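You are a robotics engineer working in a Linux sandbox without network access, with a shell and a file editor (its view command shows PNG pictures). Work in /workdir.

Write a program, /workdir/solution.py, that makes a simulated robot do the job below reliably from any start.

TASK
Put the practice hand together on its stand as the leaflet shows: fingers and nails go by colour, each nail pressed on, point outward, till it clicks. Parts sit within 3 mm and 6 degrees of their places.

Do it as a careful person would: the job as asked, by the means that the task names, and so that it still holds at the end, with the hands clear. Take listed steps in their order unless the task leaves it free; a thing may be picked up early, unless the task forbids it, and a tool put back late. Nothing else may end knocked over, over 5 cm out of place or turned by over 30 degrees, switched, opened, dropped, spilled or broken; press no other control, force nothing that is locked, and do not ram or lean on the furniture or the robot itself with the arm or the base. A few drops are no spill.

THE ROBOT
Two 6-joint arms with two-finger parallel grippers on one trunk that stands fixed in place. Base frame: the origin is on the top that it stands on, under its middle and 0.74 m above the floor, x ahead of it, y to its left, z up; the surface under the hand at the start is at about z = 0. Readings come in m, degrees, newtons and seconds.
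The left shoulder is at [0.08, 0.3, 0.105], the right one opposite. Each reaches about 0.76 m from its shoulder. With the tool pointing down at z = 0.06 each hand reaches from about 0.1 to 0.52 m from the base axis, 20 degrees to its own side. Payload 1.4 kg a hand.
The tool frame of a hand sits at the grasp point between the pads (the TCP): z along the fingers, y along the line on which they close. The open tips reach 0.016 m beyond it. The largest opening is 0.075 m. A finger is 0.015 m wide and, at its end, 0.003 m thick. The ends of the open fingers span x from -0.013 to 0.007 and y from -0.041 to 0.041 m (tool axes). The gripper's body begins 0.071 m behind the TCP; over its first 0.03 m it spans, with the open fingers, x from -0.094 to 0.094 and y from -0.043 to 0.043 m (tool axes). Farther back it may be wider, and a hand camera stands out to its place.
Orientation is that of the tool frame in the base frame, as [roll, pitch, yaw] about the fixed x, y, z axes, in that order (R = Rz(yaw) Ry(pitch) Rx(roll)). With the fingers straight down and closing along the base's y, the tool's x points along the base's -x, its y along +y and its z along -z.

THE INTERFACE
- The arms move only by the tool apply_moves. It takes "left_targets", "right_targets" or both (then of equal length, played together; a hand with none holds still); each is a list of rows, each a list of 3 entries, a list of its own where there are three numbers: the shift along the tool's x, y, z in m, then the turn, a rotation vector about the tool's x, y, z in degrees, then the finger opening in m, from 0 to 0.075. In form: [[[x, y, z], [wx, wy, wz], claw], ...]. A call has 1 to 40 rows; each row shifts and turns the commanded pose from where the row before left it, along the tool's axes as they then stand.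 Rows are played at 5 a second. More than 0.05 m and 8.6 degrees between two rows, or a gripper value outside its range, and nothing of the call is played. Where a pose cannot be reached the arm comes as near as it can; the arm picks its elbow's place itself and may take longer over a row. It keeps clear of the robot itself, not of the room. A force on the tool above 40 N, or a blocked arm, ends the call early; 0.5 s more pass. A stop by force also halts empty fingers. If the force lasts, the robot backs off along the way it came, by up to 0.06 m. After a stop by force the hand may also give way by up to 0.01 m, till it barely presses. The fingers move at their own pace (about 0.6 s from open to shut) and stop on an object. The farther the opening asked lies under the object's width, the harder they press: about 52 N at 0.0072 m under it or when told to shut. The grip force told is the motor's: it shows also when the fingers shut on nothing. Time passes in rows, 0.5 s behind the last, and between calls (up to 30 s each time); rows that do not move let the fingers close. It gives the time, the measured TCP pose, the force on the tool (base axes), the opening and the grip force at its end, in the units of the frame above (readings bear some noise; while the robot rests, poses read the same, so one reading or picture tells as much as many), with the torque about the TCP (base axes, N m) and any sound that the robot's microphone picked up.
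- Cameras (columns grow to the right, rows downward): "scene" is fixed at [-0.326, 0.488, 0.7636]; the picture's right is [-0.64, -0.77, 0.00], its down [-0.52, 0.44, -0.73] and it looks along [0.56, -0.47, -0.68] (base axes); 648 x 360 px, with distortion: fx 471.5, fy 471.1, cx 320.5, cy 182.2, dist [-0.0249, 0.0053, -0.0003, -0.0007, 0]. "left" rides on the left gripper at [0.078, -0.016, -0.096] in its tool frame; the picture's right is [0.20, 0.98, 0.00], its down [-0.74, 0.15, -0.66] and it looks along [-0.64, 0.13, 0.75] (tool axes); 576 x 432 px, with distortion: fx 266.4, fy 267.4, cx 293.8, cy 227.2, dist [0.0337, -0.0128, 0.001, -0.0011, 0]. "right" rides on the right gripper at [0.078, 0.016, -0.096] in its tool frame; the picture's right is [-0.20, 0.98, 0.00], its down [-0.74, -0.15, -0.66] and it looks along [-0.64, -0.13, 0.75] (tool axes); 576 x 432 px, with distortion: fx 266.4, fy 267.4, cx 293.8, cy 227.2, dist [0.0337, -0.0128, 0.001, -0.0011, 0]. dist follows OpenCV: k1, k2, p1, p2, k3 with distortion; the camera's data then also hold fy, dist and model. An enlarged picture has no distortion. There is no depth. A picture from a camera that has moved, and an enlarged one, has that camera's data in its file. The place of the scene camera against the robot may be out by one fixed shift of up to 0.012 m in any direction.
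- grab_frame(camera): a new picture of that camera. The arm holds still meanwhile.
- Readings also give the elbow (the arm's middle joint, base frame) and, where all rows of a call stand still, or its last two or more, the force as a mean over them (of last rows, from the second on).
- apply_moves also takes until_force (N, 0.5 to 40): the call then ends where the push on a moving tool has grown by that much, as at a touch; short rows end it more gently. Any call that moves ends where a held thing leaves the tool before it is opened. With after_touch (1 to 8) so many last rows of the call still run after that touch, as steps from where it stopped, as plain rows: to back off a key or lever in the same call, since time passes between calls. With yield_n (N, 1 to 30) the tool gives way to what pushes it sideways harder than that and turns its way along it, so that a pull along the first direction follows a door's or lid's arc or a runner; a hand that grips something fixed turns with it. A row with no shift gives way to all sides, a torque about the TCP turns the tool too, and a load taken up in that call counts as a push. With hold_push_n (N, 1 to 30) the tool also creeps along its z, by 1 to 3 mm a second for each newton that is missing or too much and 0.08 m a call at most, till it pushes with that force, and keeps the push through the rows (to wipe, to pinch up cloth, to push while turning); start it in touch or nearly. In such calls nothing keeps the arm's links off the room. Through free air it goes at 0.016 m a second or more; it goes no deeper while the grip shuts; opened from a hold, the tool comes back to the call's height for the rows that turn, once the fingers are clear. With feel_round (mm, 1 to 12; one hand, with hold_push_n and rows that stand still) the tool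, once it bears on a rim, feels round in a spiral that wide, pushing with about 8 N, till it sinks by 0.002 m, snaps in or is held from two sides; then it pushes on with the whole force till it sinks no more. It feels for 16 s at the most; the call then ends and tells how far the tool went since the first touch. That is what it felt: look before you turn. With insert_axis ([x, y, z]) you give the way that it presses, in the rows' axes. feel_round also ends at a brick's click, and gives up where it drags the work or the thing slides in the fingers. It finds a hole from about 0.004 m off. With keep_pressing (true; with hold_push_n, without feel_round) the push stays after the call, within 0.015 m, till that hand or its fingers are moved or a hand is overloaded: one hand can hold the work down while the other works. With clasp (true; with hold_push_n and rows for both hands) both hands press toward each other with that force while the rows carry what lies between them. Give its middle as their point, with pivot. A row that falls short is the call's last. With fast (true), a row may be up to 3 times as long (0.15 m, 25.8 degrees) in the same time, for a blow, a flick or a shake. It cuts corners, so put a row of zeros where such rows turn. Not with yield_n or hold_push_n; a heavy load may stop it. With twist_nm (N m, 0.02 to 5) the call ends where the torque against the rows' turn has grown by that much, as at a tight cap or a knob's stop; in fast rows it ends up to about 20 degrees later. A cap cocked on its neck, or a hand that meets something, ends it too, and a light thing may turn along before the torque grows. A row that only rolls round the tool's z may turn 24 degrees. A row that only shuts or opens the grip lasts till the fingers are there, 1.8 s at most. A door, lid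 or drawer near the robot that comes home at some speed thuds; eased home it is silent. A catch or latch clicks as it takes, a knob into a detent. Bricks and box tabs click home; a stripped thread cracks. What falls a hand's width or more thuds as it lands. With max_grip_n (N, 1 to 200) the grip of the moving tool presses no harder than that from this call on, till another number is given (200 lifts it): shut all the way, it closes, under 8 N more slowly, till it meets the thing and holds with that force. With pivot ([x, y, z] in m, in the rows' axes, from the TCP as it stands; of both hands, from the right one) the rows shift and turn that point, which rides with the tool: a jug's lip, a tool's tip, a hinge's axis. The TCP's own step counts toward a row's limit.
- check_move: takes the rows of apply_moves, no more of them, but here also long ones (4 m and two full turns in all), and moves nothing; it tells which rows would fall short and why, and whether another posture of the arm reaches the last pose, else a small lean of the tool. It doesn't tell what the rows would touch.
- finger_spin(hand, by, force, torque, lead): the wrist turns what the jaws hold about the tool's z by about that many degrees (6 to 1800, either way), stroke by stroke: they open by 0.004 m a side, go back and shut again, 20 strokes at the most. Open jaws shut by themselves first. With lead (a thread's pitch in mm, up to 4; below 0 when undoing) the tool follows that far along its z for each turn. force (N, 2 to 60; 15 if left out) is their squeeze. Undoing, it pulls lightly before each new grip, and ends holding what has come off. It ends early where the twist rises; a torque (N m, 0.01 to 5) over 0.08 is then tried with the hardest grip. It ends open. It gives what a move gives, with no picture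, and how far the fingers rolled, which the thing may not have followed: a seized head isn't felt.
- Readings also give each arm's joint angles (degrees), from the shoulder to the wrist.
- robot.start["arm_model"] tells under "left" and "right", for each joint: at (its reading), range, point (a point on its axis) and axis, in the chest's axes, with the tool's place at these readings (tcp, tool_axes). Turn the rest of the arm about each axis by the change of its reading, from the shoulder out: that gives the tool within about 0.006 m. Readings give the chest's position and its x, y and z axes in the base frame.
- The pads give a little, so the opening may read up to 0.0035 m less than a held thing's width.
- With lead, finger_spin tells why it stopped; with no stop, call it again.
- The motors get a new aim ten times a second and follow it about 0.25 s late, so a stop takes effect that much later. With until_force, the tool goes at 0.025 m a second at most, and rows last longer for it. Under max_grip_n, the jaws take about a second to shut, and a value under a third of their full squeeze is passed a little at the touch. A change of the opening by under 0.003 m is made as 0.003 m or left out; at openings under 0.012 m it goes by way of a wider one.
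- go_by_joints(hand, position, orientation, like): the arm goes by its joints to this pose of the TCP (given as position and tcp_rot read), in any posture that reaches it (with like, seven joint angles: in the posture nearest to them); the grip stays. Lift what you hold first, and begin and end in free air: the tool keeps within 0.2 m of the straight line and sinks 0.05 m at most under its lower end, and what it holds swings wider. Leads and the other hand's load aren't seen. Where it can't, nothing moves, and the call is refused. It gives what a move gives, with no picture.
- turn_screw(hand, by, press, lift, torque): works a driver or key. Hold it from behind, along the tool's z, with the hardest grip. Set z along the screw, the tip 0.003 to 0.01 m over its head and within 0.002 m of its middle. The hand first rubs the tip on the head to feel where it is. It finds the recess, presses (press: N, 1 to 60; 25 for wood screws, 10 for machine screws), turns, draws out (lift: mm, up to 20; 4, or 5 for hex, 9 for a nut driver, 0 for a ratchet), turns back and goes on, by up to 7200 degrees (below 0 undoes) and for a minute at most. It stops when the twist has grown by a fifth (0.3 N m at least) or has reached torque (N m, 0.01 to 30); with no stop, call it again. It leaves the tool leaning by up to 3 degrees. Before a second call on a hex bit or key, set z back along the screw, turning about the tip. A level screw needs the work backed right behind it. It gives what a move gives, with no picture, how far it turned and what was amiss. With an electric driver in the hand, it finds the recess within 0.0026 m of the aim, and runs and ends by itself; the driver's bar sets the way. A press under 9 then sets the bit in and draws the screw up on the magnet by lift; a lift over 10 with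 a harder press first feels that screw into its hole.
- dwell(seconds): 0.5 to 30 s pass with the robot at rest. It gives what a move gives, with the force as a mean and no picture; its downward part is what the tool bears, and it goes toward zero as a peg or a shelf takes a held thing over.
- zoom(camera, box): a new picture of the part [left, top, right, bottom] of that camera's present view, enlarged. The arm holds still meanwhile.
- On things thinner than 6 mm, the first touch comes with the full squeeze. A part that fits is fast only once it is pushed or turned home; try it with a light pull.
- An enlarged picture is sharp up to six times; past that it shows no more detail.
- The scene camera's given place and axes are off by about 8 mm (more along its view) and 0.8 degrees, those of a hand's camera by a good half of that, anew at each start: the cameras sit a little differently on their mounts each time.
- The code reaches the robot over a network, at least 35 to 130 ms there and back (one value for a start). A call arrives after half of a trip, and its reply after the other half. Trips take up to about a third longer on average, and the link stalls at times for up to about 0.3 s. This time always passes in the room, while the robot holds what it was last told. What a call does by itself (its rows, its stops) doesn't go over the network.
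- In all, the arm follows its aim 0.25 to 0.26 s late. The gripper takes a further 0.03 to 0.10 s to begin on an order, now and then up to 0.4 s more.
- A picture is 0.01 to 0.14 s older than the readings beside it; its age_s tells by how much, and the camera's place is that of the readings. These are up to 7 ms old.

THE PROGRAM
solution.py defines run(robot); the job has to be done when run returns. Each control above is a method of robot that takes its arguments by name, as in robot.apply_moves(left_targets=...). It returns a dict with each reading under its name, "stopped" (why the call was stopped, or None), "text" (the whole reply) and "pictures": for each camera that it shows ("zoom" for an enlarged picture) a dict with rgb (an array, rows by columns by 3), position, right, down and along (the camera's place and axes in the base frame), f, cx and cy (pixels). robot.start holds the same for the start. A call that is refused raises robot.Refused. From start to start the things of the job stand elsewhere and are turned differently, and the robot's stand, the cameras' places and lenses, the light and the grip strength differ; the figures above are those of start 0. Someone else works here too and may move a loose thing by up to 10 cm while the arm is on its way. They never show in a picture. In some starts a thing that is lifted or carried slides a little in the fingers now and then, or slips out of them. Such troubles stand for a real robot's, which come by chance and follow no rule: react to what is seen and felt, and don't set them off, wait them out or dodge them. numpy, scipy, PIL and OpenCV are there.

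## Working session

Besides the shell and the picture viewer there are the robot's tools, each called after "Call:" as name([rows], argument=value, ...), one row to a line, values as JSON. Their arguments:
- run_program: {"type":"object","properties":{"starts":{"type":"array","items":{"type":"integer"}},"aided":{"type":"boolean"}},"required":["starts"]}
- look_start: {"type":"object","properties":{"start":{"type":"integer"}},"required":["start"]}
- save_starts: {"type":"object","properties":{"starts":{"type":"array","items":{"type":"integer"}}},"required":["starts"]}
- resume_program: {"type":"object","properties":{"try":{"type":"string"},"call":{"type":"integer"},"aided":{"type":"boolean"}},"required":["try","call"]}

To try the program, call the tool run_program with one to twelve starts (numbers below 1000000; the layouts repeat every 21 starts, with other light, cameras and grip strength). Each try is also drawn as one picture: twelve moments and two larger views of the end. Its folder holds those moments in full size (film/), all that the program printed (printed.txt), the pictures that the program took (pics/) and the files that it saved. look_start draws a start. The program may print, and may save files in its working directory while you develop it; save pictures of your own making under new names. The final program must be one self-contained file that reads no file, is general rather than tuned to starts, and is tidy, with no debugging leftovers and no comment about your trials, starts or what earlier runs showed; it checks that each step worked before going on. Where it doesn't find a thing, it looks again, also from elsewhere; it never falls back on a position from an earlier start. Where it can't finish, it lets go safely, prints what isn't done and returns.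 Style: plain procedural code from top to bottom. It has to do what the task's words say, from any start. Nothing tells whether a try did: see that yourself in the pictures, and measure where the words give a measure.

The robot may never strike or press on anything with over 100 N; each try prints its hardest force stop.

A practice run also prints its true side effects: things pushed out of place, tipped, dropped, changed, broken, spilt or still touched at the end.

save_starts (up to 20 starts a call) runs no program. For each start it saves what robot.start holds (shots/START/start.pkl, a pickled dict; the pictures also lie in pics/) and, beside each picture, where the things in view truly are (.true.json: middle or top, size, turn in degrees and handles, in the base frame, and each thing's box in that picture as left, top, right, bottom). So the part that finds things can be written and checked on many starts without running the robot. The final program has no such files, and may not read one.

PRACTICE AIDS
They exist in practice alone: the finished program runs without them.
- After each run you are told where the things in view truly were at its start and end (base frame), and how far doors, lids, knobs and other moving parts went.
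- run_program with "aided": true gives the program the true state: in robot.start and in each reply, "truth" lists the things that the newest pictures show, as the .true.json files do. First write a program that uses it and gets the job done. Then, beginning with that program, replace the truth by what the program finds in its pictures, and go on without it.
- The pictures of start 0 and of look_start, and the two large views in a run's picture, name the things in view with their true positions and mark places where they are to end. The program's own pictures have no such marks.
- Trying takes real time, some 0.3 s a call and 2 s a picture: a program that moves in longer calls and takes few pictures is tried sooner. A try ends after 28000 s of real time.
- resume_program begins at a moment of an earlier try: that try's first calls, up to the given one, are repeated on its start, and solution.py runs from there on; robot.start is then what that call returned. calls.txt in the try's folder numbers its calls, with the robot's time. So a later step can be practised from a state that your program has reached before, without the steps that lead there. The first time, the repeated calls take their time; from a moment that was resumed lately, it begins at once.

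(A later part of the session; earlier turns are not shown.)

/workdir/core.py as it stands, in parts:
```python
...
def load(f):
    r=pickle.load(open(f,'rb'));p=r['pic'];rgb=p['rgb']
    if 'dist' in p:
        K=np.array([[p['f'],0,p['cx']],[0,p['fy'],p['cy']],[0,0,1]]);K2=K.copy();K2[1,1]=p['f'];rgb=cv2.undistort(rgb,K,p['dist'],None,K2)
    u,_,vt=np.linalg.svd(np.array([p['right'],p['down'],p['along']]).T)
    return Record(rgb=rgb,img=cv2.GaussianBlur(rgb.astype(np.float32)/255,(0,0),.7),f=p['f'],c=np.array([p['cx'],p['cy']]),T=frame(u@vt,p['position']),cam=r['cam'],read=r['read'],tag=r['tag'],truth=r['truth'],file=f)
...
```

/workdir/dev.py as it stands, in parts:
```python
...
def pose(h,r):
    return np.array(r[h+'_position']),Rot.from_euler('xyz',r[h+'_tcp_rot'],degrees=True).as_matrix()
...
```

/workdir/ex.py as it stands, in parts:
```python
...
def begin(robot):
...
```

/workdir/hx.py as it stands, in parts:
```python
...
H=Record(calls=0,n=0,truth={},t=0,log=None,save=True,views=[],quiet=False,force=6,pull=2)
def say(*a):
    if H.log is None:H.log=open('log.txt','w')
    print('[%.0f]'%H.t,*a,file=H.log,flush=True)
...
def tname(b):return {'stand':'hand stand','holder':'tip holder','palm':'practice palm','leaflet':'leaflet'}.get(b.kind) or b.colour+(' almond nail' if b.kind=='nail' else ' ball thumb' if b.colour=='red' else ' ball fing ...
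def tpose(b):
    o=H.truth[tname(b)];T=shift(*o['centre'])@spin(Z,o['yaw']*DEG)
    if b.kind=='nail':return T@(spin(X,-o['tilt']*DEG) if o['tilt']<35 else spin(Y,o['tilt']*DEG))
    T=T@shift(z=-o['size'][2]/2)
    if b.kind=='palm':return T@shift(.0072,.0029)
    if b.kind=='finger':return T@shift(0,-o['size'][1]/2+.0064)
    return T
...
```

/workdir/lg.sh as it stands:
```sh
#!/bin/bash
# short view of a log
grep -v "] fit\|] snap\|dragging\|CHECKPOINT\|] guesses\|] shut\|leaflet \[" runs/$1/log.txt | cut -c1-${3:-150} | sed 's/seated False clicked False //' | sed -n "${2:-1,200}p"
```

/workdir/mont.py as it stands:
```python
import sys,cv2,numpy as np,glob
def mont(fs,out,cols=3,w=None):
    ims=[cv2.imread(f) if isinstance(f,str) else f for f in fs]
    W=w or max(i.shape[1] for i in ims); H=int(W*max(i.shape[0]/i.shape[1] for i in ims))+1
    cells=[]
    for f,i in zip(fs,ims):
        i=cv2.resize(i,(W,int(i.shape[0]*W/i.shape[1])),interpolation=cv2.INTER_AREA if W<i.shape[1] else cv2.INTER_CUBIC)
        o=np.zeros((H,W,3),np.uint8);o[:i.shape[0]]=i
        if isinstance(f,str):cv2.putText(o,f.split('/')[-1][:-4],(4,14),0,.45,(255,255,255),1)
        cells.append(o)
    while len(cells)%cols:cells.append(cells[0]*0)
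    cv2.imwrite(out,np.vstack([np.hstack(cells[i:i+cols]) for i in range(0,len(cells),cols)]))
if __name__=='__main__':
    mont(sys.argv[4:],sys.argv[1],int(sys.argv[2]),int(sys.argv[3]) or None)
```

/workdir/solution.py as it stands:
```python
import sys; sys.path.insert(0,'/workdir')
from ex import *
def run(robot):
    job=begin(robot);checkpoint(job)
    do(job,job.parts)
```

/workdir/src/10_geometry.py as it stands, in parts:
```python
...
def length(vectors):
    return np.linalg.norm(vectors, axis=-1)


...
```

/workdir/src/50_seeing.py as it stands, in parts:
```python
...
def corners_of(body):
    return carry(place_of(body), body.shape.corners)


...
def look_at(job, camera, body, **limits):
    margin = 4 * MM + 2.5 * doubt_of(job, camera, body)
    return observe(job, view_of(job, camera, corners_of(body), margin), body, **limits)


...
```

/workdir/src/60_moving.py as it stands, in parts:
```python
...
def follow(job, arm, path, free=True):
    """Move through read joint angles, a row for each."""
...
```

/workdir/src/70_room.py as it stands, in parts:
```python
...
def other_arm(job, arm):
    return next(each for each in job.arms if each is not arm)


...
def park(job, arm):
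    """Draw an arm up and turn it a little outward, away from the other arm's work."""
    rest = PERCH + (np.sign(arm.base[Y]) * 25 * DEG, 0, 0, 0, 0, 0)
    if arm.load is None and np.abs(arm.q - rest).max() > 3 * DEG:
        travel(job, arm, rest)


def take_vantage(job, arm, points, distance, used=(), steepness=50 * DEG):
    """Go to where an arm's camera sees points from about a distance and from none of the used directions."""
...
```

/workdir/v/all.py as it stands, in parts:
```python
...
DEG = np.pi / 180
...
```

```bash
cd /workdir && ./lg.sh 030_start20 1,70 170; echo; ./lg.sh 030_start1 1,70 170
```

```text
[81] advance palm [228.5  29.3 -12.    0.    0.  -81. ] T [327. 226.  11.] yaw 9 tilt 0
[81] pick left [ -0.  -44.6  18.9 -90.    0.  171. ] cost 0.2
[96] deliver [  1.5 -44.1  19.9 -90.5  -1.2 170.4] seat 0.1 rest 1.4 [335. 227.]
[96] peek palm 0.00 best 55 0.39
[101] SETBACK the stand is not where it was
[112] TEXT right hand out of reach, approached as far as the arm can: row 19 (row 19: the arm would meet the other arm; short by 0.005 m and 3.0 degrees)
[112] DESYNC right [ 3.7  7.6 -1.8 -1.5  3.6  5.8] at [ 69.6   2.6  98.7  70.   22.3 104.5]
[112] advance palm [-57.3 -56.8  65.9  -2.1   7.1   7.7] T [375. -60.  96.] yaw 96 tilt 10
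[112] deliver [  1.5 -44.1  19.9 -90.5  -1.2 170.4] seat 0.1 rest 1.7 [351. 175.]
[114] TEXT right hand out of reach, approached as far as the arm can: row 2 (row 2: the arm would meet the other arm; short by 0.012 m and 2.0 degrees)
[114] DESYNC right [ -93.5  -13.   -48.8    9.5  -22.1 -103.4] at [ 68.2   2.6  96.7  70.6  21.4 103.1]
[124] advance palm [170.2 -33.7 -15.2  -0.4   0.6 -11. ] T [351. 168.  11.] yaw 79 tilt 0
[124] pick left [  0.  -46.1  18.  -90.    0.  180. ] cost 0.2
[129] DESYNC right [ 1.8  2.3 -3.1  1.5  1.7 -0.3] at [-27.2 -12.8  50.9  78.8  -2.4  -0.2]
[137] deliver [  1.9 -45.5  20.4 -90.7  -4.  178.3] seat 0.1 rest 1.3 [347. 173.]
[137] peek palm 0.05 best 35 0.34
[168] set in [ 0.   6.6  7.3 11.3 -0.1 -0.4] TRUE off [-0.5  0.8  2.  -1. ] tilt 2
[172] advance palm [ 0.2  3.2 -1.4  4.6 -0.7 -1.3] seated True clicked False T [315.  -4.  23.] yaw 88 tilt 0
[172] DONE palm TRUE off [-0.5  0.8  0.  -1. ] tilt 0
[172] advance red finger [-215.7  119.7    4.8   -6.9    0.1 -144.4] T [ 429. -230.    8.] yaw 6 tilt 0
[172] pick right [  0.  27.  18. -90.   0. 180.] cost 0.7
[191] deliver [   0.2   27.6   19.9  -88.4   -1.  -178.7] seat 0.4 rest 1.8 [ 429. -267.]
[191] peek red finger 0.76 best 0 0.76
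[222] set in [-0.1  1.7  9.7 -0.1  0.1 -0.4] TRUE off [-0.6  1.5  7.5 -0.2] tilt 0
[226] advance red finger [-0.1  3.3  4.1  2.7 -0.1 -0.8] seated True clicked False T [293. -65.  20.] yaw 150 tilt 0
[226] pick left [ -0.   27.7  18.9  90.    0.  171. ] cost 0.2
[247] deliver [  0.5  28.1  20.1  88.1   1.9 168.9] seat 0.1 rest 1.7 [289. 129.]
[247] peek red finger 0.55 best 0 0.55
[269] set in [ 3.8 -0.1 17.  -1.6  1.2 -0.3] TRUE off [ 3.9  1.7 14.5 -0.2] tilt 3
[269] SETBACK the red finger did not go in
[270] advance red finger [ 5.1  0.1 45.3 -1.6  1.1 -0.5] T [288. -63.  63.] yaw 150 tilt 2
[270] deliver [  0.3  27.8  19.5  88.6   0.6 169.7] seat 0.1 rest 1.7 [283. 129.]
[283] advance red finger [ 107.3 -136.2   -8.3    3.3   -1.5  119.9] T [307. 130.   8.] yaw -90 tilt 0
[283] pick left [ -0.   27.7  18.9  90.    0.  171. ] cost 0.2
[294] deliver [ -0.5  27.6  20.6  90.7  -1.1 171.4] seat 0.1 rest 1.4 [283. 145.]
[294] peek red finger 0.56 best 0 0.56
[324] set in [ 0.2 -1.4 16.9  0.   0.6 -0.9] TRUE off [-0.6  2.9 13.5 -1.2] tilt 3
[324] SETBACK the red finger did not go in
[325] advance red finger [ 2.  -2.4 41.7 -0.2  0.4 -0.9] T [291. -64.  59.] yaw 149 tilt 2
[325] deliver [ -0.3  27.2  21.1  90.6  -0.5 171.4] seat 0.1 rest 1.7 [287. 131.]
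[340] advance red finger [ 107.  -138.7   -7.5    0.2    0.3 -178.6] T [293. 157.   8.] yaw -28 tilt 0
[340] pick left [ -0.   26.2  19.4  90.    0.  162. ] cost 0.2
[349] deliver [ -0.1  25.9  21.   90.6   1.1 162.2] seat 0.3 rest 1.4 [303. 139.]
[349] peek red finger 0.55 best 0 0.55
[377] set in [-1.7  1.6 19.2 -0.1  0.7 -0.1] TRUE off [-2.5  5.  16.5 -0.2] tilt 1
[377] SETBACK the red finger did not go in
[379] advance red finger [-1.5  2.6 48.7  0.   0.7 -0.2] T [293. -70.  66.] yaw 150 tilt 1
[379] deliver [ -0.   25.8  20.8  90.7   1.7 162.8] seat 0.3 rest 1.7 [303. 129.]
[390] advance red finger [  88.9 -144.9   -8.1    3.3   -1.7  118.7] T [329. 129.   8.] yaw -92 tilt 0
[390] pick left [  2.2  29.2  19.   90.    8.  180. ] cost 0.2
[400] deliver [  1.2  28.5  21.4  90.    7.9 179.7] seat 0.0 rest 1.4 [319. 135.]
[400] peek red finger 0.65 best 0 0.65
[424] set in [ 1.1 -1.1  1.   1.6 -0.3 -0.1] TRUE off [-0.1  0.6 -0.5 -0.2] tilt 4
[428] advance red finger [ 0.9 -1.3  3.8 -3.   0.   0.1] seated True clicked False T [293. -64.  20.] yaw 150 tilt 0
[428] pick left [  2.2  29.2  19.   90.    8.  180. ] cost 0.3
[438] deliver [   2.2   30.1   21.    91.1   12.2 -176.6] seat 0.1 rest 1.7 [309. 137.]
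[438] peek red finger 0.64 best 0 0.64
[457] set in [ 0.3  0.5  0.2  2.4 -0.2 -0.6] TRUE off [-0.1  0.6  0.5 -0.2] tilt 6
[460] advance red finger [ 1.2 -0.6  2.7 -1.9  0.3  1.3] seated True clicked False T [293. -64.  20.] yaw 150 tilt 0
[460] DONE red finger TRUE off [-0.1  0.6 -0.5 -0.2] tilt 0
[460] advance yellow finger [-58.3 143.4 -14.   -0.3   1.   56.2] T [ 132. -167.    8.] yaw 166 tilt 0
[460] pick left [ -0.   37.1  19.4  90.    0.  162. ] cost 0.4
[472] deliver [  0.4  38.7  19.5  89.8   2.5 163.3] seat 0.3 rest 1.4 [ 125. -137.]
[472] peek yellow finger 0.28 best 15 0.50
[500] set in [-0.5  0.3 16.6 -0.5  0.8 -0.2] TRUE off [-0.4  3.1 14.5 -0.2] tilt 2
[500] SETBACK the yellow finger did not go in
[502] advance yellow finger [-1.   0.5 47.9 -0.5  1.1 -0.1] T [221. -41.  66.] yaw 110 tilt 2
[502] deliver [  0.1  39.5  18.7  89.7   1.4 162.4] seat 0.3 rest 1.5 [261. 127.]
[517] advance yellow finger [ 142.8  -52.8   -8.7   -1.1    0.7 -169.7] T [288. 146.   8.] yaw -60 tilt 0
[517] pick left [   0.    41.6   18.6   90.     0.  -171. ] cost 0.1

[82] advance palm [217.9 165.8  -6.8   0.6  -0.4 -13.2] T [712.  81.  11.] yaw -6 tilt 0
[82] drag left [-45.2   5.   15.8] 9 [668.   94.7  30.3 -78.6  25.  145. ] [-16.9  63.3  37.9  41.   20.   62.8] [-120.   80.    0.]
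[88] SETBACK the left arm cannot reach
[91] advance palm [220.3 159.1  -7.1   0.4  -0.3 -15.5] T [712.  81.  11.] yaw -6 tilt 0
[91] drag left [-45.2   5.   15.8] 9 [672.   89.8  30.4 -63.7  25.  145. ] [-19.6  63.4  38.4  37.    8.7  48.8] [-120.   90.    0.]
[101] touch [-3.5  0.4 -3.7  0.7  0.9  0.3] T [712.  81.  10.] yaw -6 tilt 0
[126] advance palm [218.9 158.1  -7.5   0.1  -0.7 -15.8] T [711.  82.  11.] yaw -7 tilt 0
[126] drag left [-45.2   5.   15.8] 9 [670.7  91.1  30.2 -63.7  25.  145. ] [-19.6  62.5  40.   36.1   8.7  48.8] [-100.   80.    0.]
[138] touch [-4.2  5.1 -8.7  0.9  1.6  0.4] T [711.  82.  11.] yaw -7 tilt 0
[160] advance palm [161.8 202.1  -9.6   0.1  -0.3 -23. ] T [647. 119.  11.] yaw -14 tilt 0
[160] drag left [ 0.  19.1 18.8] 9 [658.3 134.5  34.3 -45.3  15.  145. ] [-16.2  61.5  38.1  43.    5.4  32.1] [-90.  50.   0.]
[167] DESYNC left [ 0.5  2.6 -3.9  2.4 -0.2  0.2] at [-14.9  62.9  29.1  51.5   7.2  31.3]
[172] DESYNC left [ 0.3 -1.8  3.  -1.7 -0.   0.2] at [-15.   65.4  27.2  52.2   8.   31.6]
[177] touch [-1.7  0.6 -3.6  0.4  1.8 -0.1] T [647. 119.  10.] yaw -14 tilt 0
[197] advance palm [139.3 225.4  -9.8   0.   -0.4 -15. ] T [621. 137.  11.] yaw -6 tilt 0
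[197] drag left [ 0.  19.1 18.8] 9 [632.3 157.8  34.7 -29.    0.  145. ] [-12.3  56.1  46.4  43.7   9.5  13.8] [-100.   40.    0.]
[213] touch [-0.9  1.  -4.9  1.   0.5  0.3] T [621. 137.  11.] yaw -6 tilt 0
[238] advance palm [ 86.4 256.8 -10.2  -0.1  -0.3   0.8] T [567. 160.  11.] yaw 9 tilt 0
[238] drag left [ 0.  19.1 18.8] 7 [573.  181.1  35.  -58.1   0.  155. ] [-10.6  53.2  47.9  61.4  18.1  44.7] [-70.  10.   0.]
[254] touch [-2.3  1.1 -2.4  0.7  0.1 -0.1] T [567. 160.  11.] yaw 9 tilt 0
[269] advance palm [ 48.1 271.3 -10.6  -0.   -0.4  12.7] T [527. 166.  11.] yaw 21 tilt 0
[269] pick left [ -0.  -41.7  19.5 -90.    0.  153. ] cost 3.4
[283] deliver [  1.3 -40.8  20.7 -89.6   0.1 153.8] seat inf rest 3.8 [151. 139.]
[294] advance palm [-339.1  291.8  -12.5   -1.7    0.2  118.9] T [151. 132.  11.] yaw 128 tilt 0
[294] pick right [ -0.  -44.6  18.9 -90.    0.  171. ] cost 1.7
[316] deliver [  1.9 -43.9  17.6 -90.3  -3.6 171.8] seat 2.3 rest 3.2 [ 317. -139.]
[316] peek palm 0.02 best 84 0.47
[347] set in [-0.8  0.6 12.6 -0.2 -6.2 -0.2] TRUE off [-3.2  4.6 16.  -1. ] tilt 3
[347] SETBACK the palm did not go in
[348] advance palm [-1.7  5.  43.5 -0.2 -6.5 -0.2] T [ 510. -100.   71.] yaw 8 tilt 4
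[348] deliver [  2.  -43.9  18.  -90.1  -3.1 172.2] seat 1.7 rest 2.6 [ 315. -125.]
[358] advance palm [-207.3    9.3  -13.3   -0.8   -0.3   84.9] T [ 319. -129.   11.] yaw 94 tilt 0
[358] pick right [ -0.  -53.6  18.9 -90.    0.  171. ] cost 1.1
[367] deliver [  1.7 -53.4  17.7 -89.8  -0.9 172.1] seat 1.0 rest 2.2 [ 305. -123.]
[367] peek palm 0.00 best 85 0.45
[396] set in [-3.2 -1.4 12.6  0.8 -3.5 -0.1] TRUE off [-4.9  0.8 16.  -1. ] tilt 3
[396] SETBACK the palm did not go in
[397] advance palm [-3.  -2.1 43.3  0.7 -3.9 -0.2] T [ 510. -108.   70.] yaw 8 tilt 3
[397] deliver [  2.  -53.2  18.1 -89.9  -0.6 172.5] seat 0.8 rest 2.6 [ 299. -135.]
[408] advance palm [-225.1    3.   -12.2    1.     0.9   90.2] T [ 304. -138.   11.] yaw 99 tilt 0
[408] pick right [ -0.  -44.6  18.9 -90.    0.  171. ] cost 1.1
[419] deliver [  1.9 -46.2  18.1 -90.3  -1.8 172.3] seat 1.6 rest 2.2 [ 307. -145.]
[419] peek palm 0.04 best 69 0.48
[446] set in [-1.8  0.4 13.2  0.2 -6.7  0.1] TRUE off [-3.7  1.7 16.  -1. ] tilt 5
[446] SETBACK the palm did not go in
[448] advance palm [-1.9  0.1 44.1  0.1 -6.7  0.1] T [ 511. -107.   70.] yaw 8 tilt 5
[448] deliver [  2.1 -45.8  18.7 -90.3  -1.4 172.6] seat 1.3 rest 2.6 [ 311. -143.]
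[458] advance palm [-211.9   -5.5  -12.8   -0.9   -0.4   86.7] T [ 317. -145.   11.] yaw 96 tilt 0
[458] pick right [ -0.  -53.6  18.9 -90.    0.  171. ] cost 1.1
[466] deliver [  1.8 -54.2  19.8 -89.9  -0.5 171.1] seat 0.9 rest 4.5 [ 223. -281.]
[466] peek palm 0.00 best 89 0.45
[495] set in [-4.1 -0.  13.3  0.2 -2.9  0.2] TRUE off [-5.7  2.1 16.   0. ] tilt 3
[495] SETBACK the palm did not go in
[496] FAILED palm TRUE off [-4.8  1.9 46.   0. ] tilt 3
```

```bash
cd /workdir && sed -n 1,75p runs/030_start19/log.txt | cut -c1-140
```

```text
[0] leaflet [0.598, 0.039, 0.133] -77.0
[4] fit 1 left left jaws m1.00 n46 s1.0 [ 3.5  0.6  1.2  0.2 -0.2  0.1]
[5] fit 2 left left jaws m1.00 n63 s2.6 [ 2.   0.3 -0.6 -0.1  0.1  0.3]
[6] fit 3 left left jaws m1.00 n80 s2.1 [ 0.7  0.1 -0.2 -0.   0.1  0.1]
[13] fit 4 right right jaws m1.00 n46 s1.4 [-1.   1.9  6.5 -0.  -0.2  0. ]
[14] fit 5 right right jaws m1.00 n61 s1.3 [ 0.8 -0.1 -0.2  0.1  0.1 -0.1]
[15] fit 6 right right jaws m1.00 n74 s1.6 [ 0.4 -0.1 -0.1 -0.   0.  -0. ]
[19] snap 7
[19] leaflet [0.598, 0.039, 0.133] -77.0
[19] snap 8
[19] snap 9
[26] fit 10 right blue finger m0.95 n81 s2.6 [-0.8  8.8  5.3  3.  -4.8  1.5]
[30] fit 11 right yellow finger m0.97 n94 s3.1 [-4.9  3.8  8.2  0.8 -1.1 -1.6]
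[33] fit 12 right blue finger m0.99 n98 s5.8 [ -8.8   7.9 -10.7   1.1   1.2   0.7]
[36] fit 13 right yellow finger m0.94 n84 s4.4 [-1.9  6.5  0.3  0.5 -0.5  0.1]
[42] fit 14 right stand m1.00 n95 s2.9 [ 0.8 -8.1 -2.2  0.1  0.3 -2.6]
[53] fit 15 left blue finger m0.97 n99 s1.6 [ 6.2  8.7  0.4  1.4 -0.1  1.7]
[58] fit 16 left yellow finger m0.96 n85 s1.9 [-1.4  1.5 -2.9  0.   1.2 -0.5]
[62] fit 17 left blue finger m1.00 n100 s2.0 [ 1.2 -1.3 -0.  -0.1  0.2 -0.2]
[69] fit 18 left yellow finger m0.92 n78 s2.0 [-0.2  2.2 -1.4 -0.4  0.2  0.2]
[74] fit 19 left stand m1.00 n98 s2.7 [-0.9  0.6 -2.2 -0.1  0.4 -0.4]
[74] leaflet [0.598, 0.039, 0.133] -77.0
[74] CHECKPOINT 40
[74] advance palm [225.4  54.6 -12.9  -0.1   0.3  28.8] seated False clicked False T [299. 395.  11.] yaw 114 tilt 0
[74] pick left [ -0.  -44.6  18.9 -90.    0.  171. ] cost 0.2
[78] fit 20 left palm m0.97 n59 s3.4 [ 4.4 -8.3 -0.4 -0.1  0.2 -2.7]
[80] fit 21 left palm m0.91 n58 s1.2 [-0.1 -0.6 -0.2 -0.1  0.2 -0. ]
[84] shut 43.0 T [299. 393.  11.] yaw 113 tilt 0
[85] fit 22 left palm m0.93 n64 s1.8 [ 1.  -1.  -0.9  1.5  0.3 -0.2]
[85] deliver [  1.9 -44.4  19.8 -89.6  -1.4 171.1] seat 0.1 rest 1.3 [297. 391.]
[85] peek palm 0.02 best 109 0.49
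[88] fit 23 left stand m1.00 n61 s4.0 [-4.  -1.5 -1.6  0.3  0.6  0.1]
[91] fit 24 left palm m0.93 n64 s0.4 [-0.1 -0.1 -0.1 -0.2  0.2 -0. ]
[91] fit 25 left stand None
[98] fit 26 left stand None
[107] fit 27 left palm m0.68 n47 s3.4 [-3.9  1.1  3.9  1.1  5.3 -0.8]
[107] set in [ 1.1  3.7  3.3  5.8 -0.7 -0.5] TRUE off [-0.7 -0.2  1.  -1. ] tilt 1
[110] fit 28 left palm m1.00 n65 s2.7 [ 3.1 -1.2 -5.3 -1.6 -4.   0. ]
[110] advance palm [ 0.6  2.  -0.2  2.1  0.5 -0.4] seated True clicked False T [331. 170.  23.] yaw 87 tilt 0
[110] DONE palm TRUE off [-0.7 -0.2  0.  -1. ] tilt 0
[110] CHECKPOINT 77
[110] advance red finger [ 12.8 344.4 -21.1   1.8   2.6 138.8] seated False clicked False T [ 144. -150.    8.] yaw -74 tilt 0
[110] pick left [   0.    30.7   18.6   90.     0.  -171. ] cost 0.1
[116] fit 29 left red finger m0.99 n94 s3.8 [-10.8  -0.    1.9  -0.3  -0.1  -2.5]
[117] fit 30 left red finger m0.99 n93 s1.0 [-0.2 -0.3  0.5 -0.2  0.  -0.1]
[126] shut 16.400000000000002 T [ 144. -149.    8.] yaw -74 tilt 0
[128] fit 31 left red finger m0.88 n61 s0.9 [0.3 0.3 1.2 0.7 0.7 0.1]
[128] deliver [   0.1   31.2   15.5   89.8   -0.7 -171.3] seat 0.2 rest 1.2 [  79. -125.]
[128] peek red finger 0.89 best 0 0.89
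[134] fit 32 left palm m0.98 n94 s2.5 [ 2.4 -0.   1.   0.  -0.5 -0.3]
[136] fit 33 left red finger m0.84 n57 s0.5 [ 0.1 -0.   0.8  0.8 -0.8 -0.1]
[136] fit 34 left palm m0.99 n99 s1.1 [ 0.5 -0.5  0.2  0.  -0.4 -0. ]
[143] fit 35 left palm m0.99 n93 s0.9 [ 0.4 -0.2  0.1 -0.  -0.2 -0.1]
[156] fit 36 left red finger m0.87 n39 s0.3 [-0.1 -0.1 -0.3 -0.3  0.6 -0. ]
[156] set in [ 0.3 -0.2  0.5  0.1 -0.8 -0.3] TRUE off [ 1.1  0.6 -0.5 -0.2] tilt 2
[160] fit 37 left red finger m1.00 n70 s0.8 [ 0.2  0.7  1.4  0.1 -0.4 -0.4]
[160] advance red finger [ 0.5 -0.9  2.  -0.2 -0.6 -0.7] seated True clicked False T [307. 111.  20.] yaw 149 tilt 0
[160] DONE red finger TRUE off [ 1.1  0.6 -0.5 -0.2] tilt 0
[160] CHECKPOINT 128
[160] advance yellow finger [-154.8   55.2  -13.2    0.9    3.4  179.7] seated False clicked False T [303.  -5.   8.] yaw -71 tilt 0
[160] pick left [   0.    41.6   18.6   90.     0.  -171. ] cost 0.2
[167] fit 38 left yellow finger m0.97 n99 s1.8 [-0.4 -1.3 -0.4 -0.1  0.1  0.1]
[168] fit 39 left yellow finger m0.96 n98 s1.4 [ 0.5 -0.6 -0.2 -0.1 -0.   0. ]
[173] shut 15.0 T [303.  -4.   8.] yaw -71 tilt 0
[174] fit 40 left yellow finger m0.86 n64 s0.7 [-0.6 -0.5  0.4 -1.   0.6 -0.1]
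[174] deliver [  -0.1   42.1   18.2   90.2    0.9 -172. ] seat 0.1 rest 1.3 [255. -19.]
[174] peek yellow finger 0.68 best 0 0.68
[183] fit 41 left palm m0.96 n54 s2.1 [ 1.5 -0.1  1.1 -0.1 -0.3  0. ]
[185] fit 42 left yellow finger m0.93 n69 s1.1 [ 0.4  0.3  0.5  0.7  0.5 -0.1]
[185] fit 43 left palm m0.96 n54 s1.4 [ 0.3 -1.   0.5 -0.1 -0.1 -0.1]
[190] fit 44 left palm m1.00 n51 s0.4 [-0.   0.1  0.1  0.  -0.   0.1]
[198] fit 45 left yellow finger m1.00 n52 s0.4 [ 0.1 -0.1 -0.3 -0.1  0.4 -0.1]
[198] set in [-0.2 -2.1  3.2 -0.3  0.2 -0.1] TRUE off [ 0.3  1.1  0.5 -0.2] tilt 2
[201] fit 46 left yellow finger m0.96 n81 s1.2 [-0.1  1.4  2.1  2.8  0.1  0.3]
[201] advance yellow finger [ 0.5 -2.6  5.7 -1.1 -2.4  0.1] seated True clicked False T [237. 137.  20.] yaw 109 tilt 0
```

View /workdir/runs/030_start19/film.png

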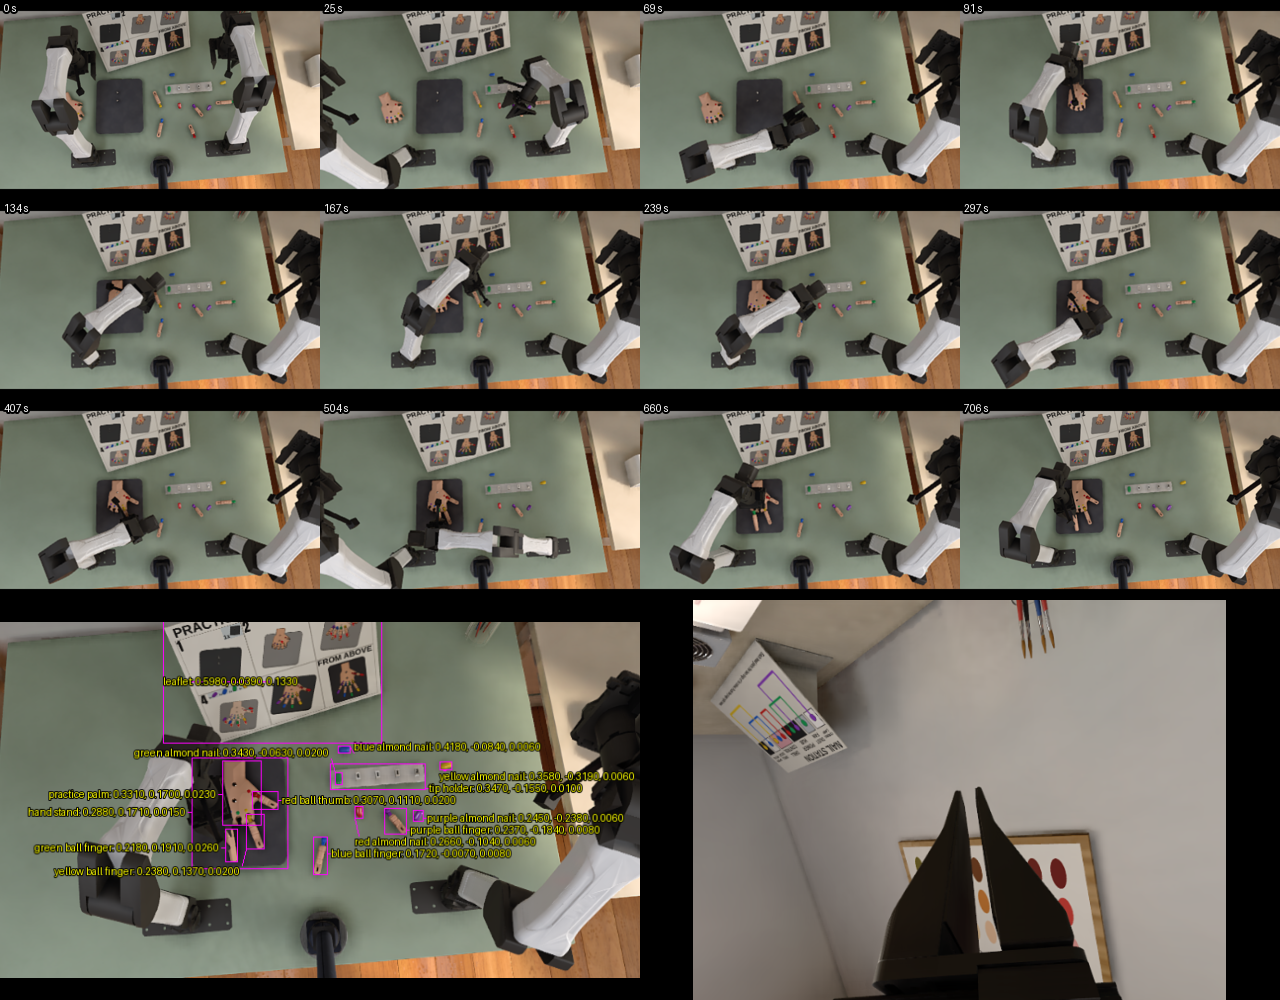

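```bash
cd /workdir && grep -l "feel_round" *.py runs/*/solution.py runs/*/calls.txt 2>/dev/null | head; ls runs; cd runs/030_start19 && python3 ../../mont.py ../../v/a.png 3 576 f027.jpg f028.jpg f034.jpg f042.jpg f043.jpg f046.jpg
```

```text
runs/019_start19/solution.py
002_start1
004_start1
005_start0
006_start0
007_start0
008_start0
009_start20
009_start41
011_start0
011_start108
011_start13
011_start2
011_start20
011_start4
011_start416
011_start9
012_start1
012_start18
012_start20
013_start1
014_start18
014_start20
015_start0
016_start10
017_start10
017_start19
018_start19
019_start19
020_start19
021_start19
022_start19
023_start19
024_start19
025_start2
025_start4
025_start7
026_start1
026_start13
026_start7
027_start1
027_start19
028_start1
029_start1
029_start19
030_start1
030_start19
030_start20
```

View /workdir/v/a.png

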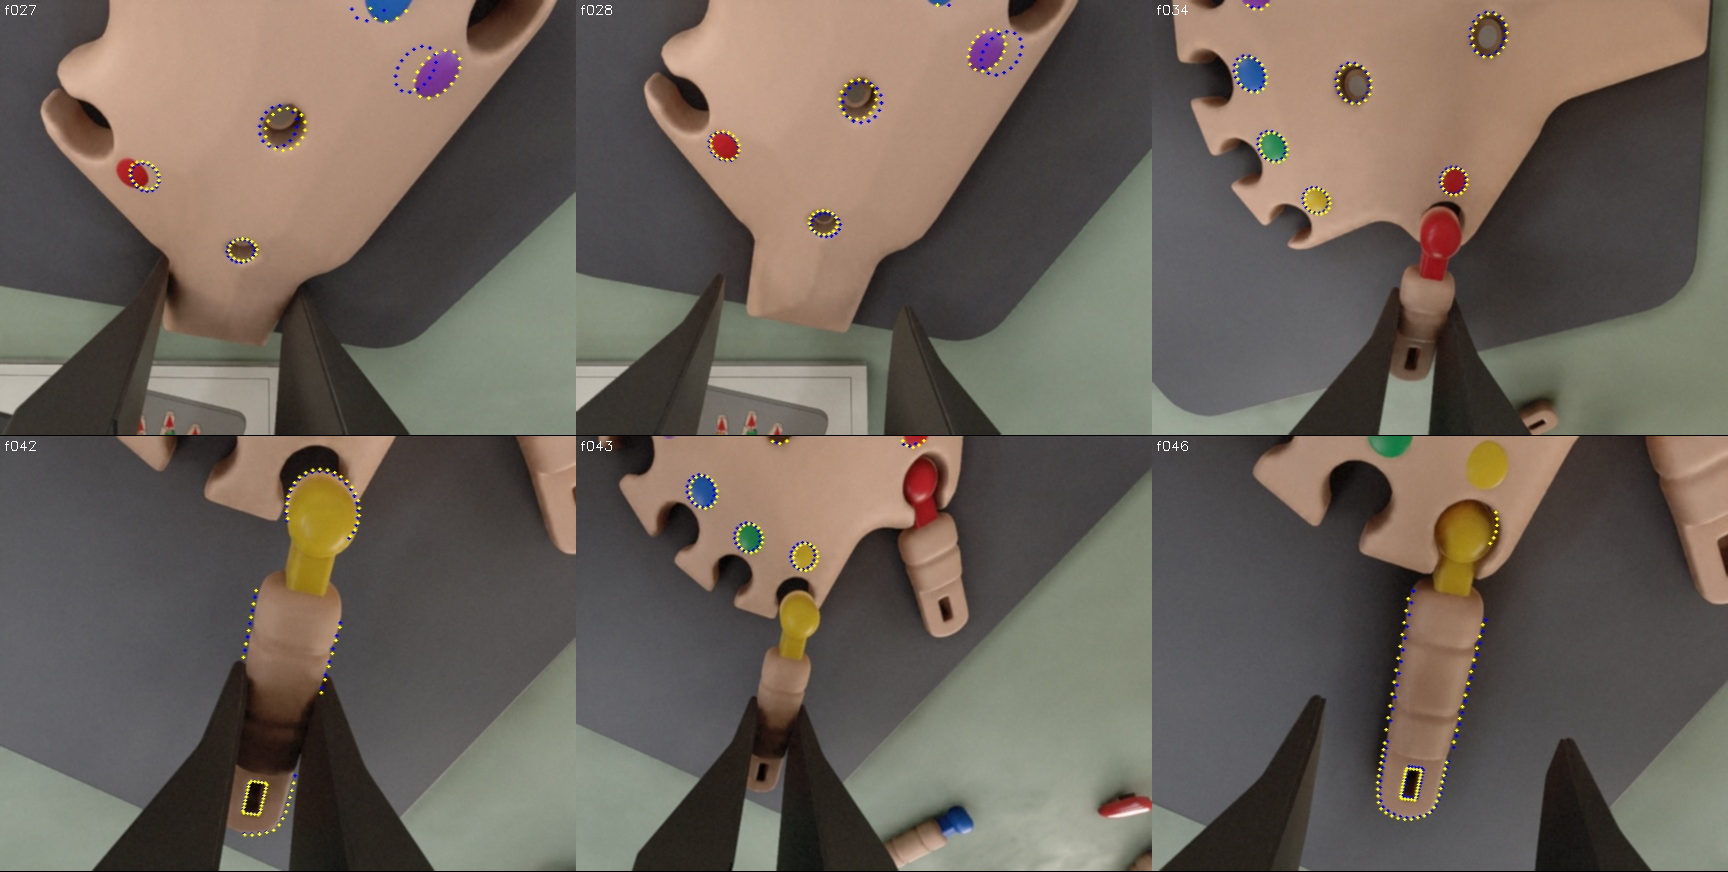

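```bash
cd /workdir && cat runs/019_start19/solution.py | tail -32; grep -v "] fit\|] snap" runs/019_start19/log.txt | cut -c1-220 | head -40
```

```text
import sys; sys.path.insert(0,'/workdir')
from ex import *
def run(robot):
    job=restore(robot,'017_start19/ck222.pkl');L,R=job.arms;H.save=2
    for f,n,a,G,force in ((0,0,L,grasp(-3,-1,0,0),200),(1,3,L,grasp(-3,-2,0,-5),30)):
        f=job.fingers[f];n=job.nails[n];seat=seat_on_finger(f.colour)
        pick(job,a,n,G,.028,force,spread(1,.3,1,3,4,3));checkpoint(job)
        aim=lambda h:raised(place_of(f)@seat@inverse(n.pose),h)
        err=lambda:mmdeg(step_between(np.eye(4),inverse(place_of(f)@seat)@place_of(n)))
        jump(job,a,aim(.05));look_at(job,a.camera,f,least_match=.5)
        glide(job,a,aim(.02));look_at(job,a.camera,f);look_at(job,a.camera,n)
        glide(job,a,aim(.008),.004);settle(job,a,aim(.008),.4*MM,4);say('hover',err(),state(a));checkpoint(job)
        r=job.robot.apply_moves(**{a.side+'_targets':[[[0,0,0],[0,0,0],0]]*5},hold_push_n=20,feel_round=3,insert_axis=(inverse(tool_pose(a))[:3,:3]@[0,0,-1]).tolist());a.reply=r
        say(r['text'][:1500],list(r))
        note_joints(job,a,[joints_for(a.base,read_pose(r,a.side))]);a.lead*=0;say('felt',err(),state(a),H.truth[tname(n)])
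        snap(job,a.camera,corners_of(n),.01);say(H.truth[tname(n)],H.truth[tname(f)])
        set_opening(job,a,.024);detach(job,a,spread(1,1,2,2,2,2));glide(job,a,raised(tool_pose(a),.05))
        look_at(job,a.camera,f);look_at(job,a.camera,n);say('put',err(),H.truth[tname(n)])
[237] at grasp red nail [ 0.63 -0.24 -2.18  0.17  0.03  0.06] F [2.1, -2.1, 0.6] open 28.6 grip 0
[238] closed F [0.5, -1.6, -0.6] open 14.1 grip 50
[239] held F [-0.8, 1.1, -0.5] open 14.1 grip 50 [-0.21  0.31 -1.32  3.06  1.72 -0.26]
[239] CHECKPOINT 233
[248] hover [-0.96  1.46  8.44  0.34  0.24  0.34] F [1.7, -0.8, 0.4] open 13.9 grip 50
[248] CHECKPOINT 243
[265] TEXT the left tool went since the first touch: [-0.0015, 0.0019, -0.0022]
[265] t: 265.1
left_position: [0.2948, 0.0945, 0.0368]
left_tcp_rot: [178.2, -2.5, -122.6]
left_wrist_force: [1.3, 1.2, 10.2]
left_mean force: [-0.1, 0.37, 8.89]
left_wrist_torque: [0.04, -0.01, -0.03]
left_opening: 0.0139
left_finger_force: 49.8
left_joint angles: [31.7, 13.0, 0.0, 111.0, 57.8, 87.5, 89.1]
left_elbow: [0.127, 0.2579, 0.3621]
right_position: [0.241, -0.3005, 0.2061]
right_tcp_rot: [-179.7, 20.1, -179.8]
right_wrist_force: [-0.8, -0.4, -1.0]
right_mean force: [0.03, 0.02, 0.01]
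right_wrist_torque: [0.01, -0.01, 0.0]
right_opening: 0.075
right_finger_force: 0.1
right_joint angles: [0.1, -24.9, 0.0, 104.7, 80.1, 90.2, -0.1]
right_elbow: [-0.031, -0.2999, 0.3448]
left joints allow a turn about the tool's z of: [220.0, -20.0]
the left tool went since the first touch: [-0.0015, 0.0019, -0.0022]
chest position: [0.0, -0.0001, 0.105]
chest axes: [[1.0, 0.0, 0.0001], [0.0, 1.0, 0.0], [-0.0001, 0.0, 1.0]] ['stopped', 'text', 't', 'left_position', 'left_tcp_rot', 'left_wrist_force', 'left_mean force', 'left_wrist_torque', 'left_opening', 'left_finger_fo
[265] felt [ 0.59  2.08  2.17  2.76  3.02 -0.16] F [1.3, 1.2, 10.2] open 13.9 grip 50 {'name': 'red almond nail', 'centre': [0.293, 0.09, 0.026], 'size': [0.016, 0.028, 0.012], 'yaw': 147.0, 'tilt': 4, 'foot_top_z': [0.0
[265] {'name': 'red almond nail', 'centre': [0.293, 0.09, 0.026], 'size': [0.016, 0.028, 0.012], 'yaw': 147.0, 'tilt': 4, 'foot_top_z': [0.019, 0.032]} {'name': 'red ball thumb', 'centre': [0.306, 0.111, 0.02], 'size': [
[268] put [ 5.06 -1.    1.72  0.3   1.66 -5.1 ] {'name': 'red almond nail', 'centre': [0.289, 0.093, 0.026], 'size': [0.016, 0.028, 0.012], 'yaw': 142.0, 'tilt': 4, 'foot_top_z': [0.019, 0.033]}
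[278] at grasp blue nail [ 0.73 -0.16 -1.65 -0.01 -0.07  0.08] F [1.3, -2.0, 0.0] open 27.9 grip 0
[281] closed F [1.7, -1.6, -0.3] open 14.6 grip 27
[282] held F [1.0, -0.6, 1.1] open 14.6 grip 28 [-0.77  0.04 -1.03  2.58 -3.    0.62]
[282] CHECKPOINT 260
[291] hover [-0.34  0.49  8.43 -0.05  0.22  0.07] F [-0.5, -0.5, -0.7] open 14.6 grip 27
[291] CHECKPOINT 269
[309] TEXT the left tool went since the first touch: [-0.0003, -0.0001, -0.0029]
```

```bash
cd /workdir && awk -F'[][]' '$2>=294 && $2<=397' runs/030_start1/log.txt | cut -c1-130; cd runs/030_start1; ls f*.jpg | wc -l
```

```text
[294] fit 45 left palm m0.91 n53 s1.0 [-0.1 -0.8 -0.5 -1.4 -1.3 -0.8]
[294] advance palm [-339.1  291.8  -12.5   -1.7    0.2  118.9] seated False clicked False T [151. 132.  11.] yaw 128 tilt 0
[294] pick right [ -0.  -44.6  18.9 -90.    0.  171. ] cost 1.7
[308] fit 46 right palm m0.80 n39 s5.5 [-3.7 -3.8 -3.3 -1.2  0.2 -0.6]
[309] fit 47 right palm m0.93 n69 s2.7 [ 1.3  0.  -0.8  0.5 -0.1 -0.2]
[315] shut 43.9 T [151. 131.  11.] yaw 127 tilt 0
[316] fit 48 right palm m0.74 n67 s1.3 [ 0.4 -1.  -0.2  3.1  1.4  0.3]
[316] deliver [  1.9 -43.9  17.6 -90.3  -3.6 171.8] seat 2.3 rest 3.2 [ 317. -139.]
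[316] peek palm 0.02 best 84 0.47
[322] fit 49 right stand m0.95 n52 s3.7 [-3.3 -4.5 -0.7  0.1  0.2 -0.6]
[325] fit 50 right palm m0.80 n72 s0.6 [-0.1 -0.1 -0.4 -0.   0.2  0. ]
[325] fit 51 right stand None
[332] fit 52 right stand None
[347] fit 53 right palm m0.78 n69 s0.4 [ 0.1 -0.1 -0.3 -0.4  0.3 -0.2]
[347] set in [-0.8  0.6 12.6 -0.2 -6.2 -0.2] TRUE off [-3.2  4.6 16.  -1. ] tilt 3
[347] SETBACK the palm did not go in
[348] advance palm [-1.7  5.  43.5 -0.2 -6.5 -0.2] seated False clicked False T [ 510. -100.   71.] yaw 8 tilt 4
[348] deliver [  2.  -43.9  18.  -90.1  -3.1 172.2] seat 1.7 rest 2.6 [ 315. -125.]
[352] fit 54 right palm m0.73 n65 s0.2 [-0.   0.  -0.  -0.1 -0.  -0. ]
[358] fit 55 right palm m0.96 n51 s1.0 [-0.2 -0.2 -1.1 -0.4  0.  -0.9]
[358] advance palm [-207.3    9.3  -13.3   -0.8   -0.3   84.9] seated False clicked False T [ 319. -129.   11.] yaw 94 tilt 0
[358] pick right [ -0.  -53.6  18.9 -90.    0.  171. ] cost 1.1
[360] fit 56 right palm m0.94 n45 s0.5 [-0.  -0.1  0.1 -0.1  0.3 -0. ]
[361] fit 57 right palm m0.94 n45 s1.5 [-0.6 -0.7 -0.1 -0.1  0.4 -0. ]
[366] shut 42.8 T [ 318. -129.   11.] yaw 93 tilt 0
[367] fit 58 right palm m0.90 n46 s1.6 [-0.  -1.3  0.1  1.2 -0.5 -0.1]
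[367] deliver [  1.7 -53.4  17.7 -89.8  -0.9 172.1] seat 1.0 rest 2.2 [ 305. -123.]
[367] peek palm 0.00 best 85 0.45
[373] fit 59 right stand m1.00 n43 s1.5 [ 1.3 -1.3  0.3  0.  -0.2 -0.1]
[375] fit 60 right palm m0.90 n46 s0.7 [-0.2 -0.3 -0.5 -0.3  0.2  0. ]
[375] fit 61 right stand None
[382] fit 62 right stand None
[396] fit 63 right palm m0.90 n46 s0.2 [-0.1 -0.1 -0.2 -0.2  0.1  0.1]
[396] set in [-3.2 -1.4 12.6  0.8 -3.5 -0.1] TRUE off [-4.9  0.8 16.  -1. ] tilt 3
[396] SETBACK the palm did not go in
[397] advance palm [-3.  -2.1 43.3  0.7 -3.9 -0.2] seated False clicked False T [ 510. -108.   70.] yaw 8 tilt 3
[397] deliver [  2.  -53.2  18.1 -89.9  -0.6 172.5] seat 0.8 rest 2.6 [ 299. -135.]
83
```

```bash
cd /workdir && cat ba1.py; cat runs/014_start18/solution.py | head -40; ls runs/014_start18 | head
```

```text
from core import *
import dev,sv1
from cal2 import tau
mounts=pickle.load(open('v/mounts.pkl','rb'))
K=np.radians([0,.16,.08,.7,.4,0])
for run in sorted(glob.glob('runs/011_start*')):
    VV=views(run[5:],'survey');T=VV[-1].truth
    marks=[]
    for n,o in T.items():
        c=n.split()[0];p=np.array(o['centre'],float)
        if 'nail' in n:marks.append((c,p+[0,0,.002]))
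        if 'ball' in n:
            a=np.radians(o['yaw']);d=np.array([-np.sin(a),np.cos(a),0]);marks.append((c,p-d*(o['size'][1]/2-.009)))
    for h in ('left','right'):
        V=[v for v in VV if v.cam==h];m=mounts[run[5:],h];M=frame(MOUNT[h][:3,:3]@turn(m[3:]),MOUNT[h][:3,3]+m[:3])
        gain,_=sv1.table_gain([v.img for v in V])
        for v in V:
            Tt=v.T@inv(MOUNT[h]);v.q=dev.ik(h,Tt[:3,3],Tt[:3,:3],-1);v.tau=tau(h,v.q);cl=sv1.classify(v.img*gain);v.b={}
            for c in sv1.HUE:
                n,lab,st,ce=cv2.connectedComponentsWithStats(cl[c].astype(np.uint8));v.b[c]=ce[1:][(st[1:,4]>15)&(st[1:,4]<3000)]
        def cam(v,x):
            p,R=dev.fk(h,v.q+x[:6]+K*v.tau);v.T=frame(R,p)@M;return v
        x=np.zeros(6)
        for gate in (40,20,10,6):
            obs=[]
            for v in V:
                cam(v,x)
                for c,p in marks:
                    if carry(inv(v.T),p)[2]<.05 or not len(v.b[c]):continue
                    u=project(v,p);d=np.linalg.norm(v.b[c]-u,axis=1)
                    if d.min()<gate:obs.append((v,p,v.b[c][d.argmin()]))
            if len(obs)<4:break
            s=least_squares(lambda x:np.r_[np.ravel([project(cam(v,x),p)-u for v,p,u in obs]),x/.03],x,loss='soft_l1');x=s.x
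        if len(obs)>=4:print(run[9:],h,len(V),len(obs),np.degrees(x).round(1),'sd',np.degrees(np.sqrt(np.diag(np.linalg.inv(s.jac.T@s.jac)))).round(1),np.median(np.abs(s.fun)).round(2))
import sys; sys.path.insert(0,'/workdir')
from hx import *
def vantage(arm,p,yaw,tilt,dist,up):
    R=spin(Z,yaw*DEG)@spin(Y,-tilt*DEG)@DOWN;C=R@arm.camera.pose
    return shift(*(np.array(p)-carry(C,[[0,-dist*np.sin(up*DEG),dist*np.cos(up*DEG)]])[0]))@R
def run(robot):
    job=new_job(Spy(robot));L,R=job.arms;H.save=2
    for a in job.arms:
        follow(job,a,sweep(a,a.q,np.array([0,-25,105,80,0,0])*DEG));calibrate_camera(job,a);set_opening(job,a,.075)
        say('mount',mmdeg(step_between(a.camera.nominal,a.camera.pose)),mmdeg(np.sqrt(np.diag(job.covariance)[a.camera.slots])))
    snap(job,job.scene)
    for b in [job.stand,job.holder,job.palm]+job.fingers+job.nails:
        if tname(b) in H.truth:assume(job,b,tpose(b),spread(2,2,.3,.3,.3,1) if b.kind!='nail' else spread(1,1,1,3,3,2))
    def tour(a,b,vs):
        for yaw,tilt,dist in vs:
            p=corners_of(b).mean(0);az=np.arctan2(*(p-a.base)[1::-1])/DEG;T=vantage(a,p,az+yaw,tilt,dist,22)
            if joint_room(readings_for(a,T))<0 or T[2,3]<.06 or T[0,3]>.47:continue
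            jump(job,a,T);look_at(job,a.camera,b)
        say(b.name,tdiff(b),a.errors[:6]/DEG,a.errors[12]/DEG)
    vs=[(0,0,.2),(60,0,.2),(-60,0,.2),(20,20,.2),(-100,-10,.2),(100,-10,.2),(-30,-15,.2)]
    tour(L,job.palm,vs);tour(L,job.stand,[(y,t,.28) for y,t,_ in vs])
    follow(job,L,sweep(L,L.q,np.array([0,-25,105,80,0,0])*DEG))
    for f in job.fingers:tour(R,f,[(y,t,.18) for y,t,_ in vs])
    for f in job.nails:tour(R,f,[(y,t,.17) for y,t,_ in vs[:4]])
    tour(R,job.stand,[(y,t,.28) for y,t,_ in vs]);tour(R,job.holder,[(y,t,.25) for y,t,_ in vs[:3]])
calls.txt
f001.jpg
f001.pkl
f002.jpg
f002.pkl
f003.jpg
f003.pkl
f004.jpg
f004.pkl
f005.jpg
```

```bash
cd /workdir && cp solution.py sol_chain.py && cat >> hx.py <<'E'
H.obs=[];_learn=learn;_note=note_joints
def learn(job,camera,body,seen,information):
    a=camera.hand
    if a is not None:H.obs.append(dict(side=a.side,q=a.q.copy(),play=a.play,ways=getattr(a,'ways',np.zeros(6)).copy(),name=body.name,kind=body.kind,seen=seen,info=information,held=body.hand is not None,n=H.n,t=H.t,load=a.load and a.load.name,
        true=tpose(body) if body.kind!='jaws' and tname(body) in H.truth else None,nominal=camera.nominal,mount=camera.pose.copy(),aim=a.aim.copy()))
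    _learn(job,camera,body,seen,information)
def note_joints(job,arm,path):
    w=getattr(arm,'ways',np.zeros(6));b=arm.q
    for q in np.atleast_2d(path):w=np.clip(w+(q-b)/(.15*DEG),-1,1);b=q
    arm.ways=w;_note(job,arm,path)
def dump():pickle.dump(H.obs,open('obs.pkl','wb'))
E
cat > solution.py <<'E'
import sys; sys.path.insert(0,'/workdir')
from ex import *
def run(robot):
    job=begin(robot);H.save=False;rng=np.random.default_rng(1)
    for a in job.arms:
        park(job,other_arm(job,a))
        bs=[b for b in [job.palm,job.palm]+job.fingers if length(b.pose[:2,3]-a.base[:2])<.72];used={b.name:[] for b in bs}
        for k in range(60):
            b=bs[(k//2)%len(bs)]
            try:
                d=take_vantage(job,a,corners_of(b),rng.uniform(.14,.22),used[b.name][-4:],rng.uniform(35,75)*DEG)
                if d is None:continue
                used[b.name].append(d);look_at(job,a.camera,b)
                if k%3==0:
                    follow(job,a,[a.q+rng.choice([-1,1],6)*.6*DEG]);look_at(job,a.camera,b)
            except Setback as e:say('SETBACK',e)
        dump()
E
```

```text
(no output)
```

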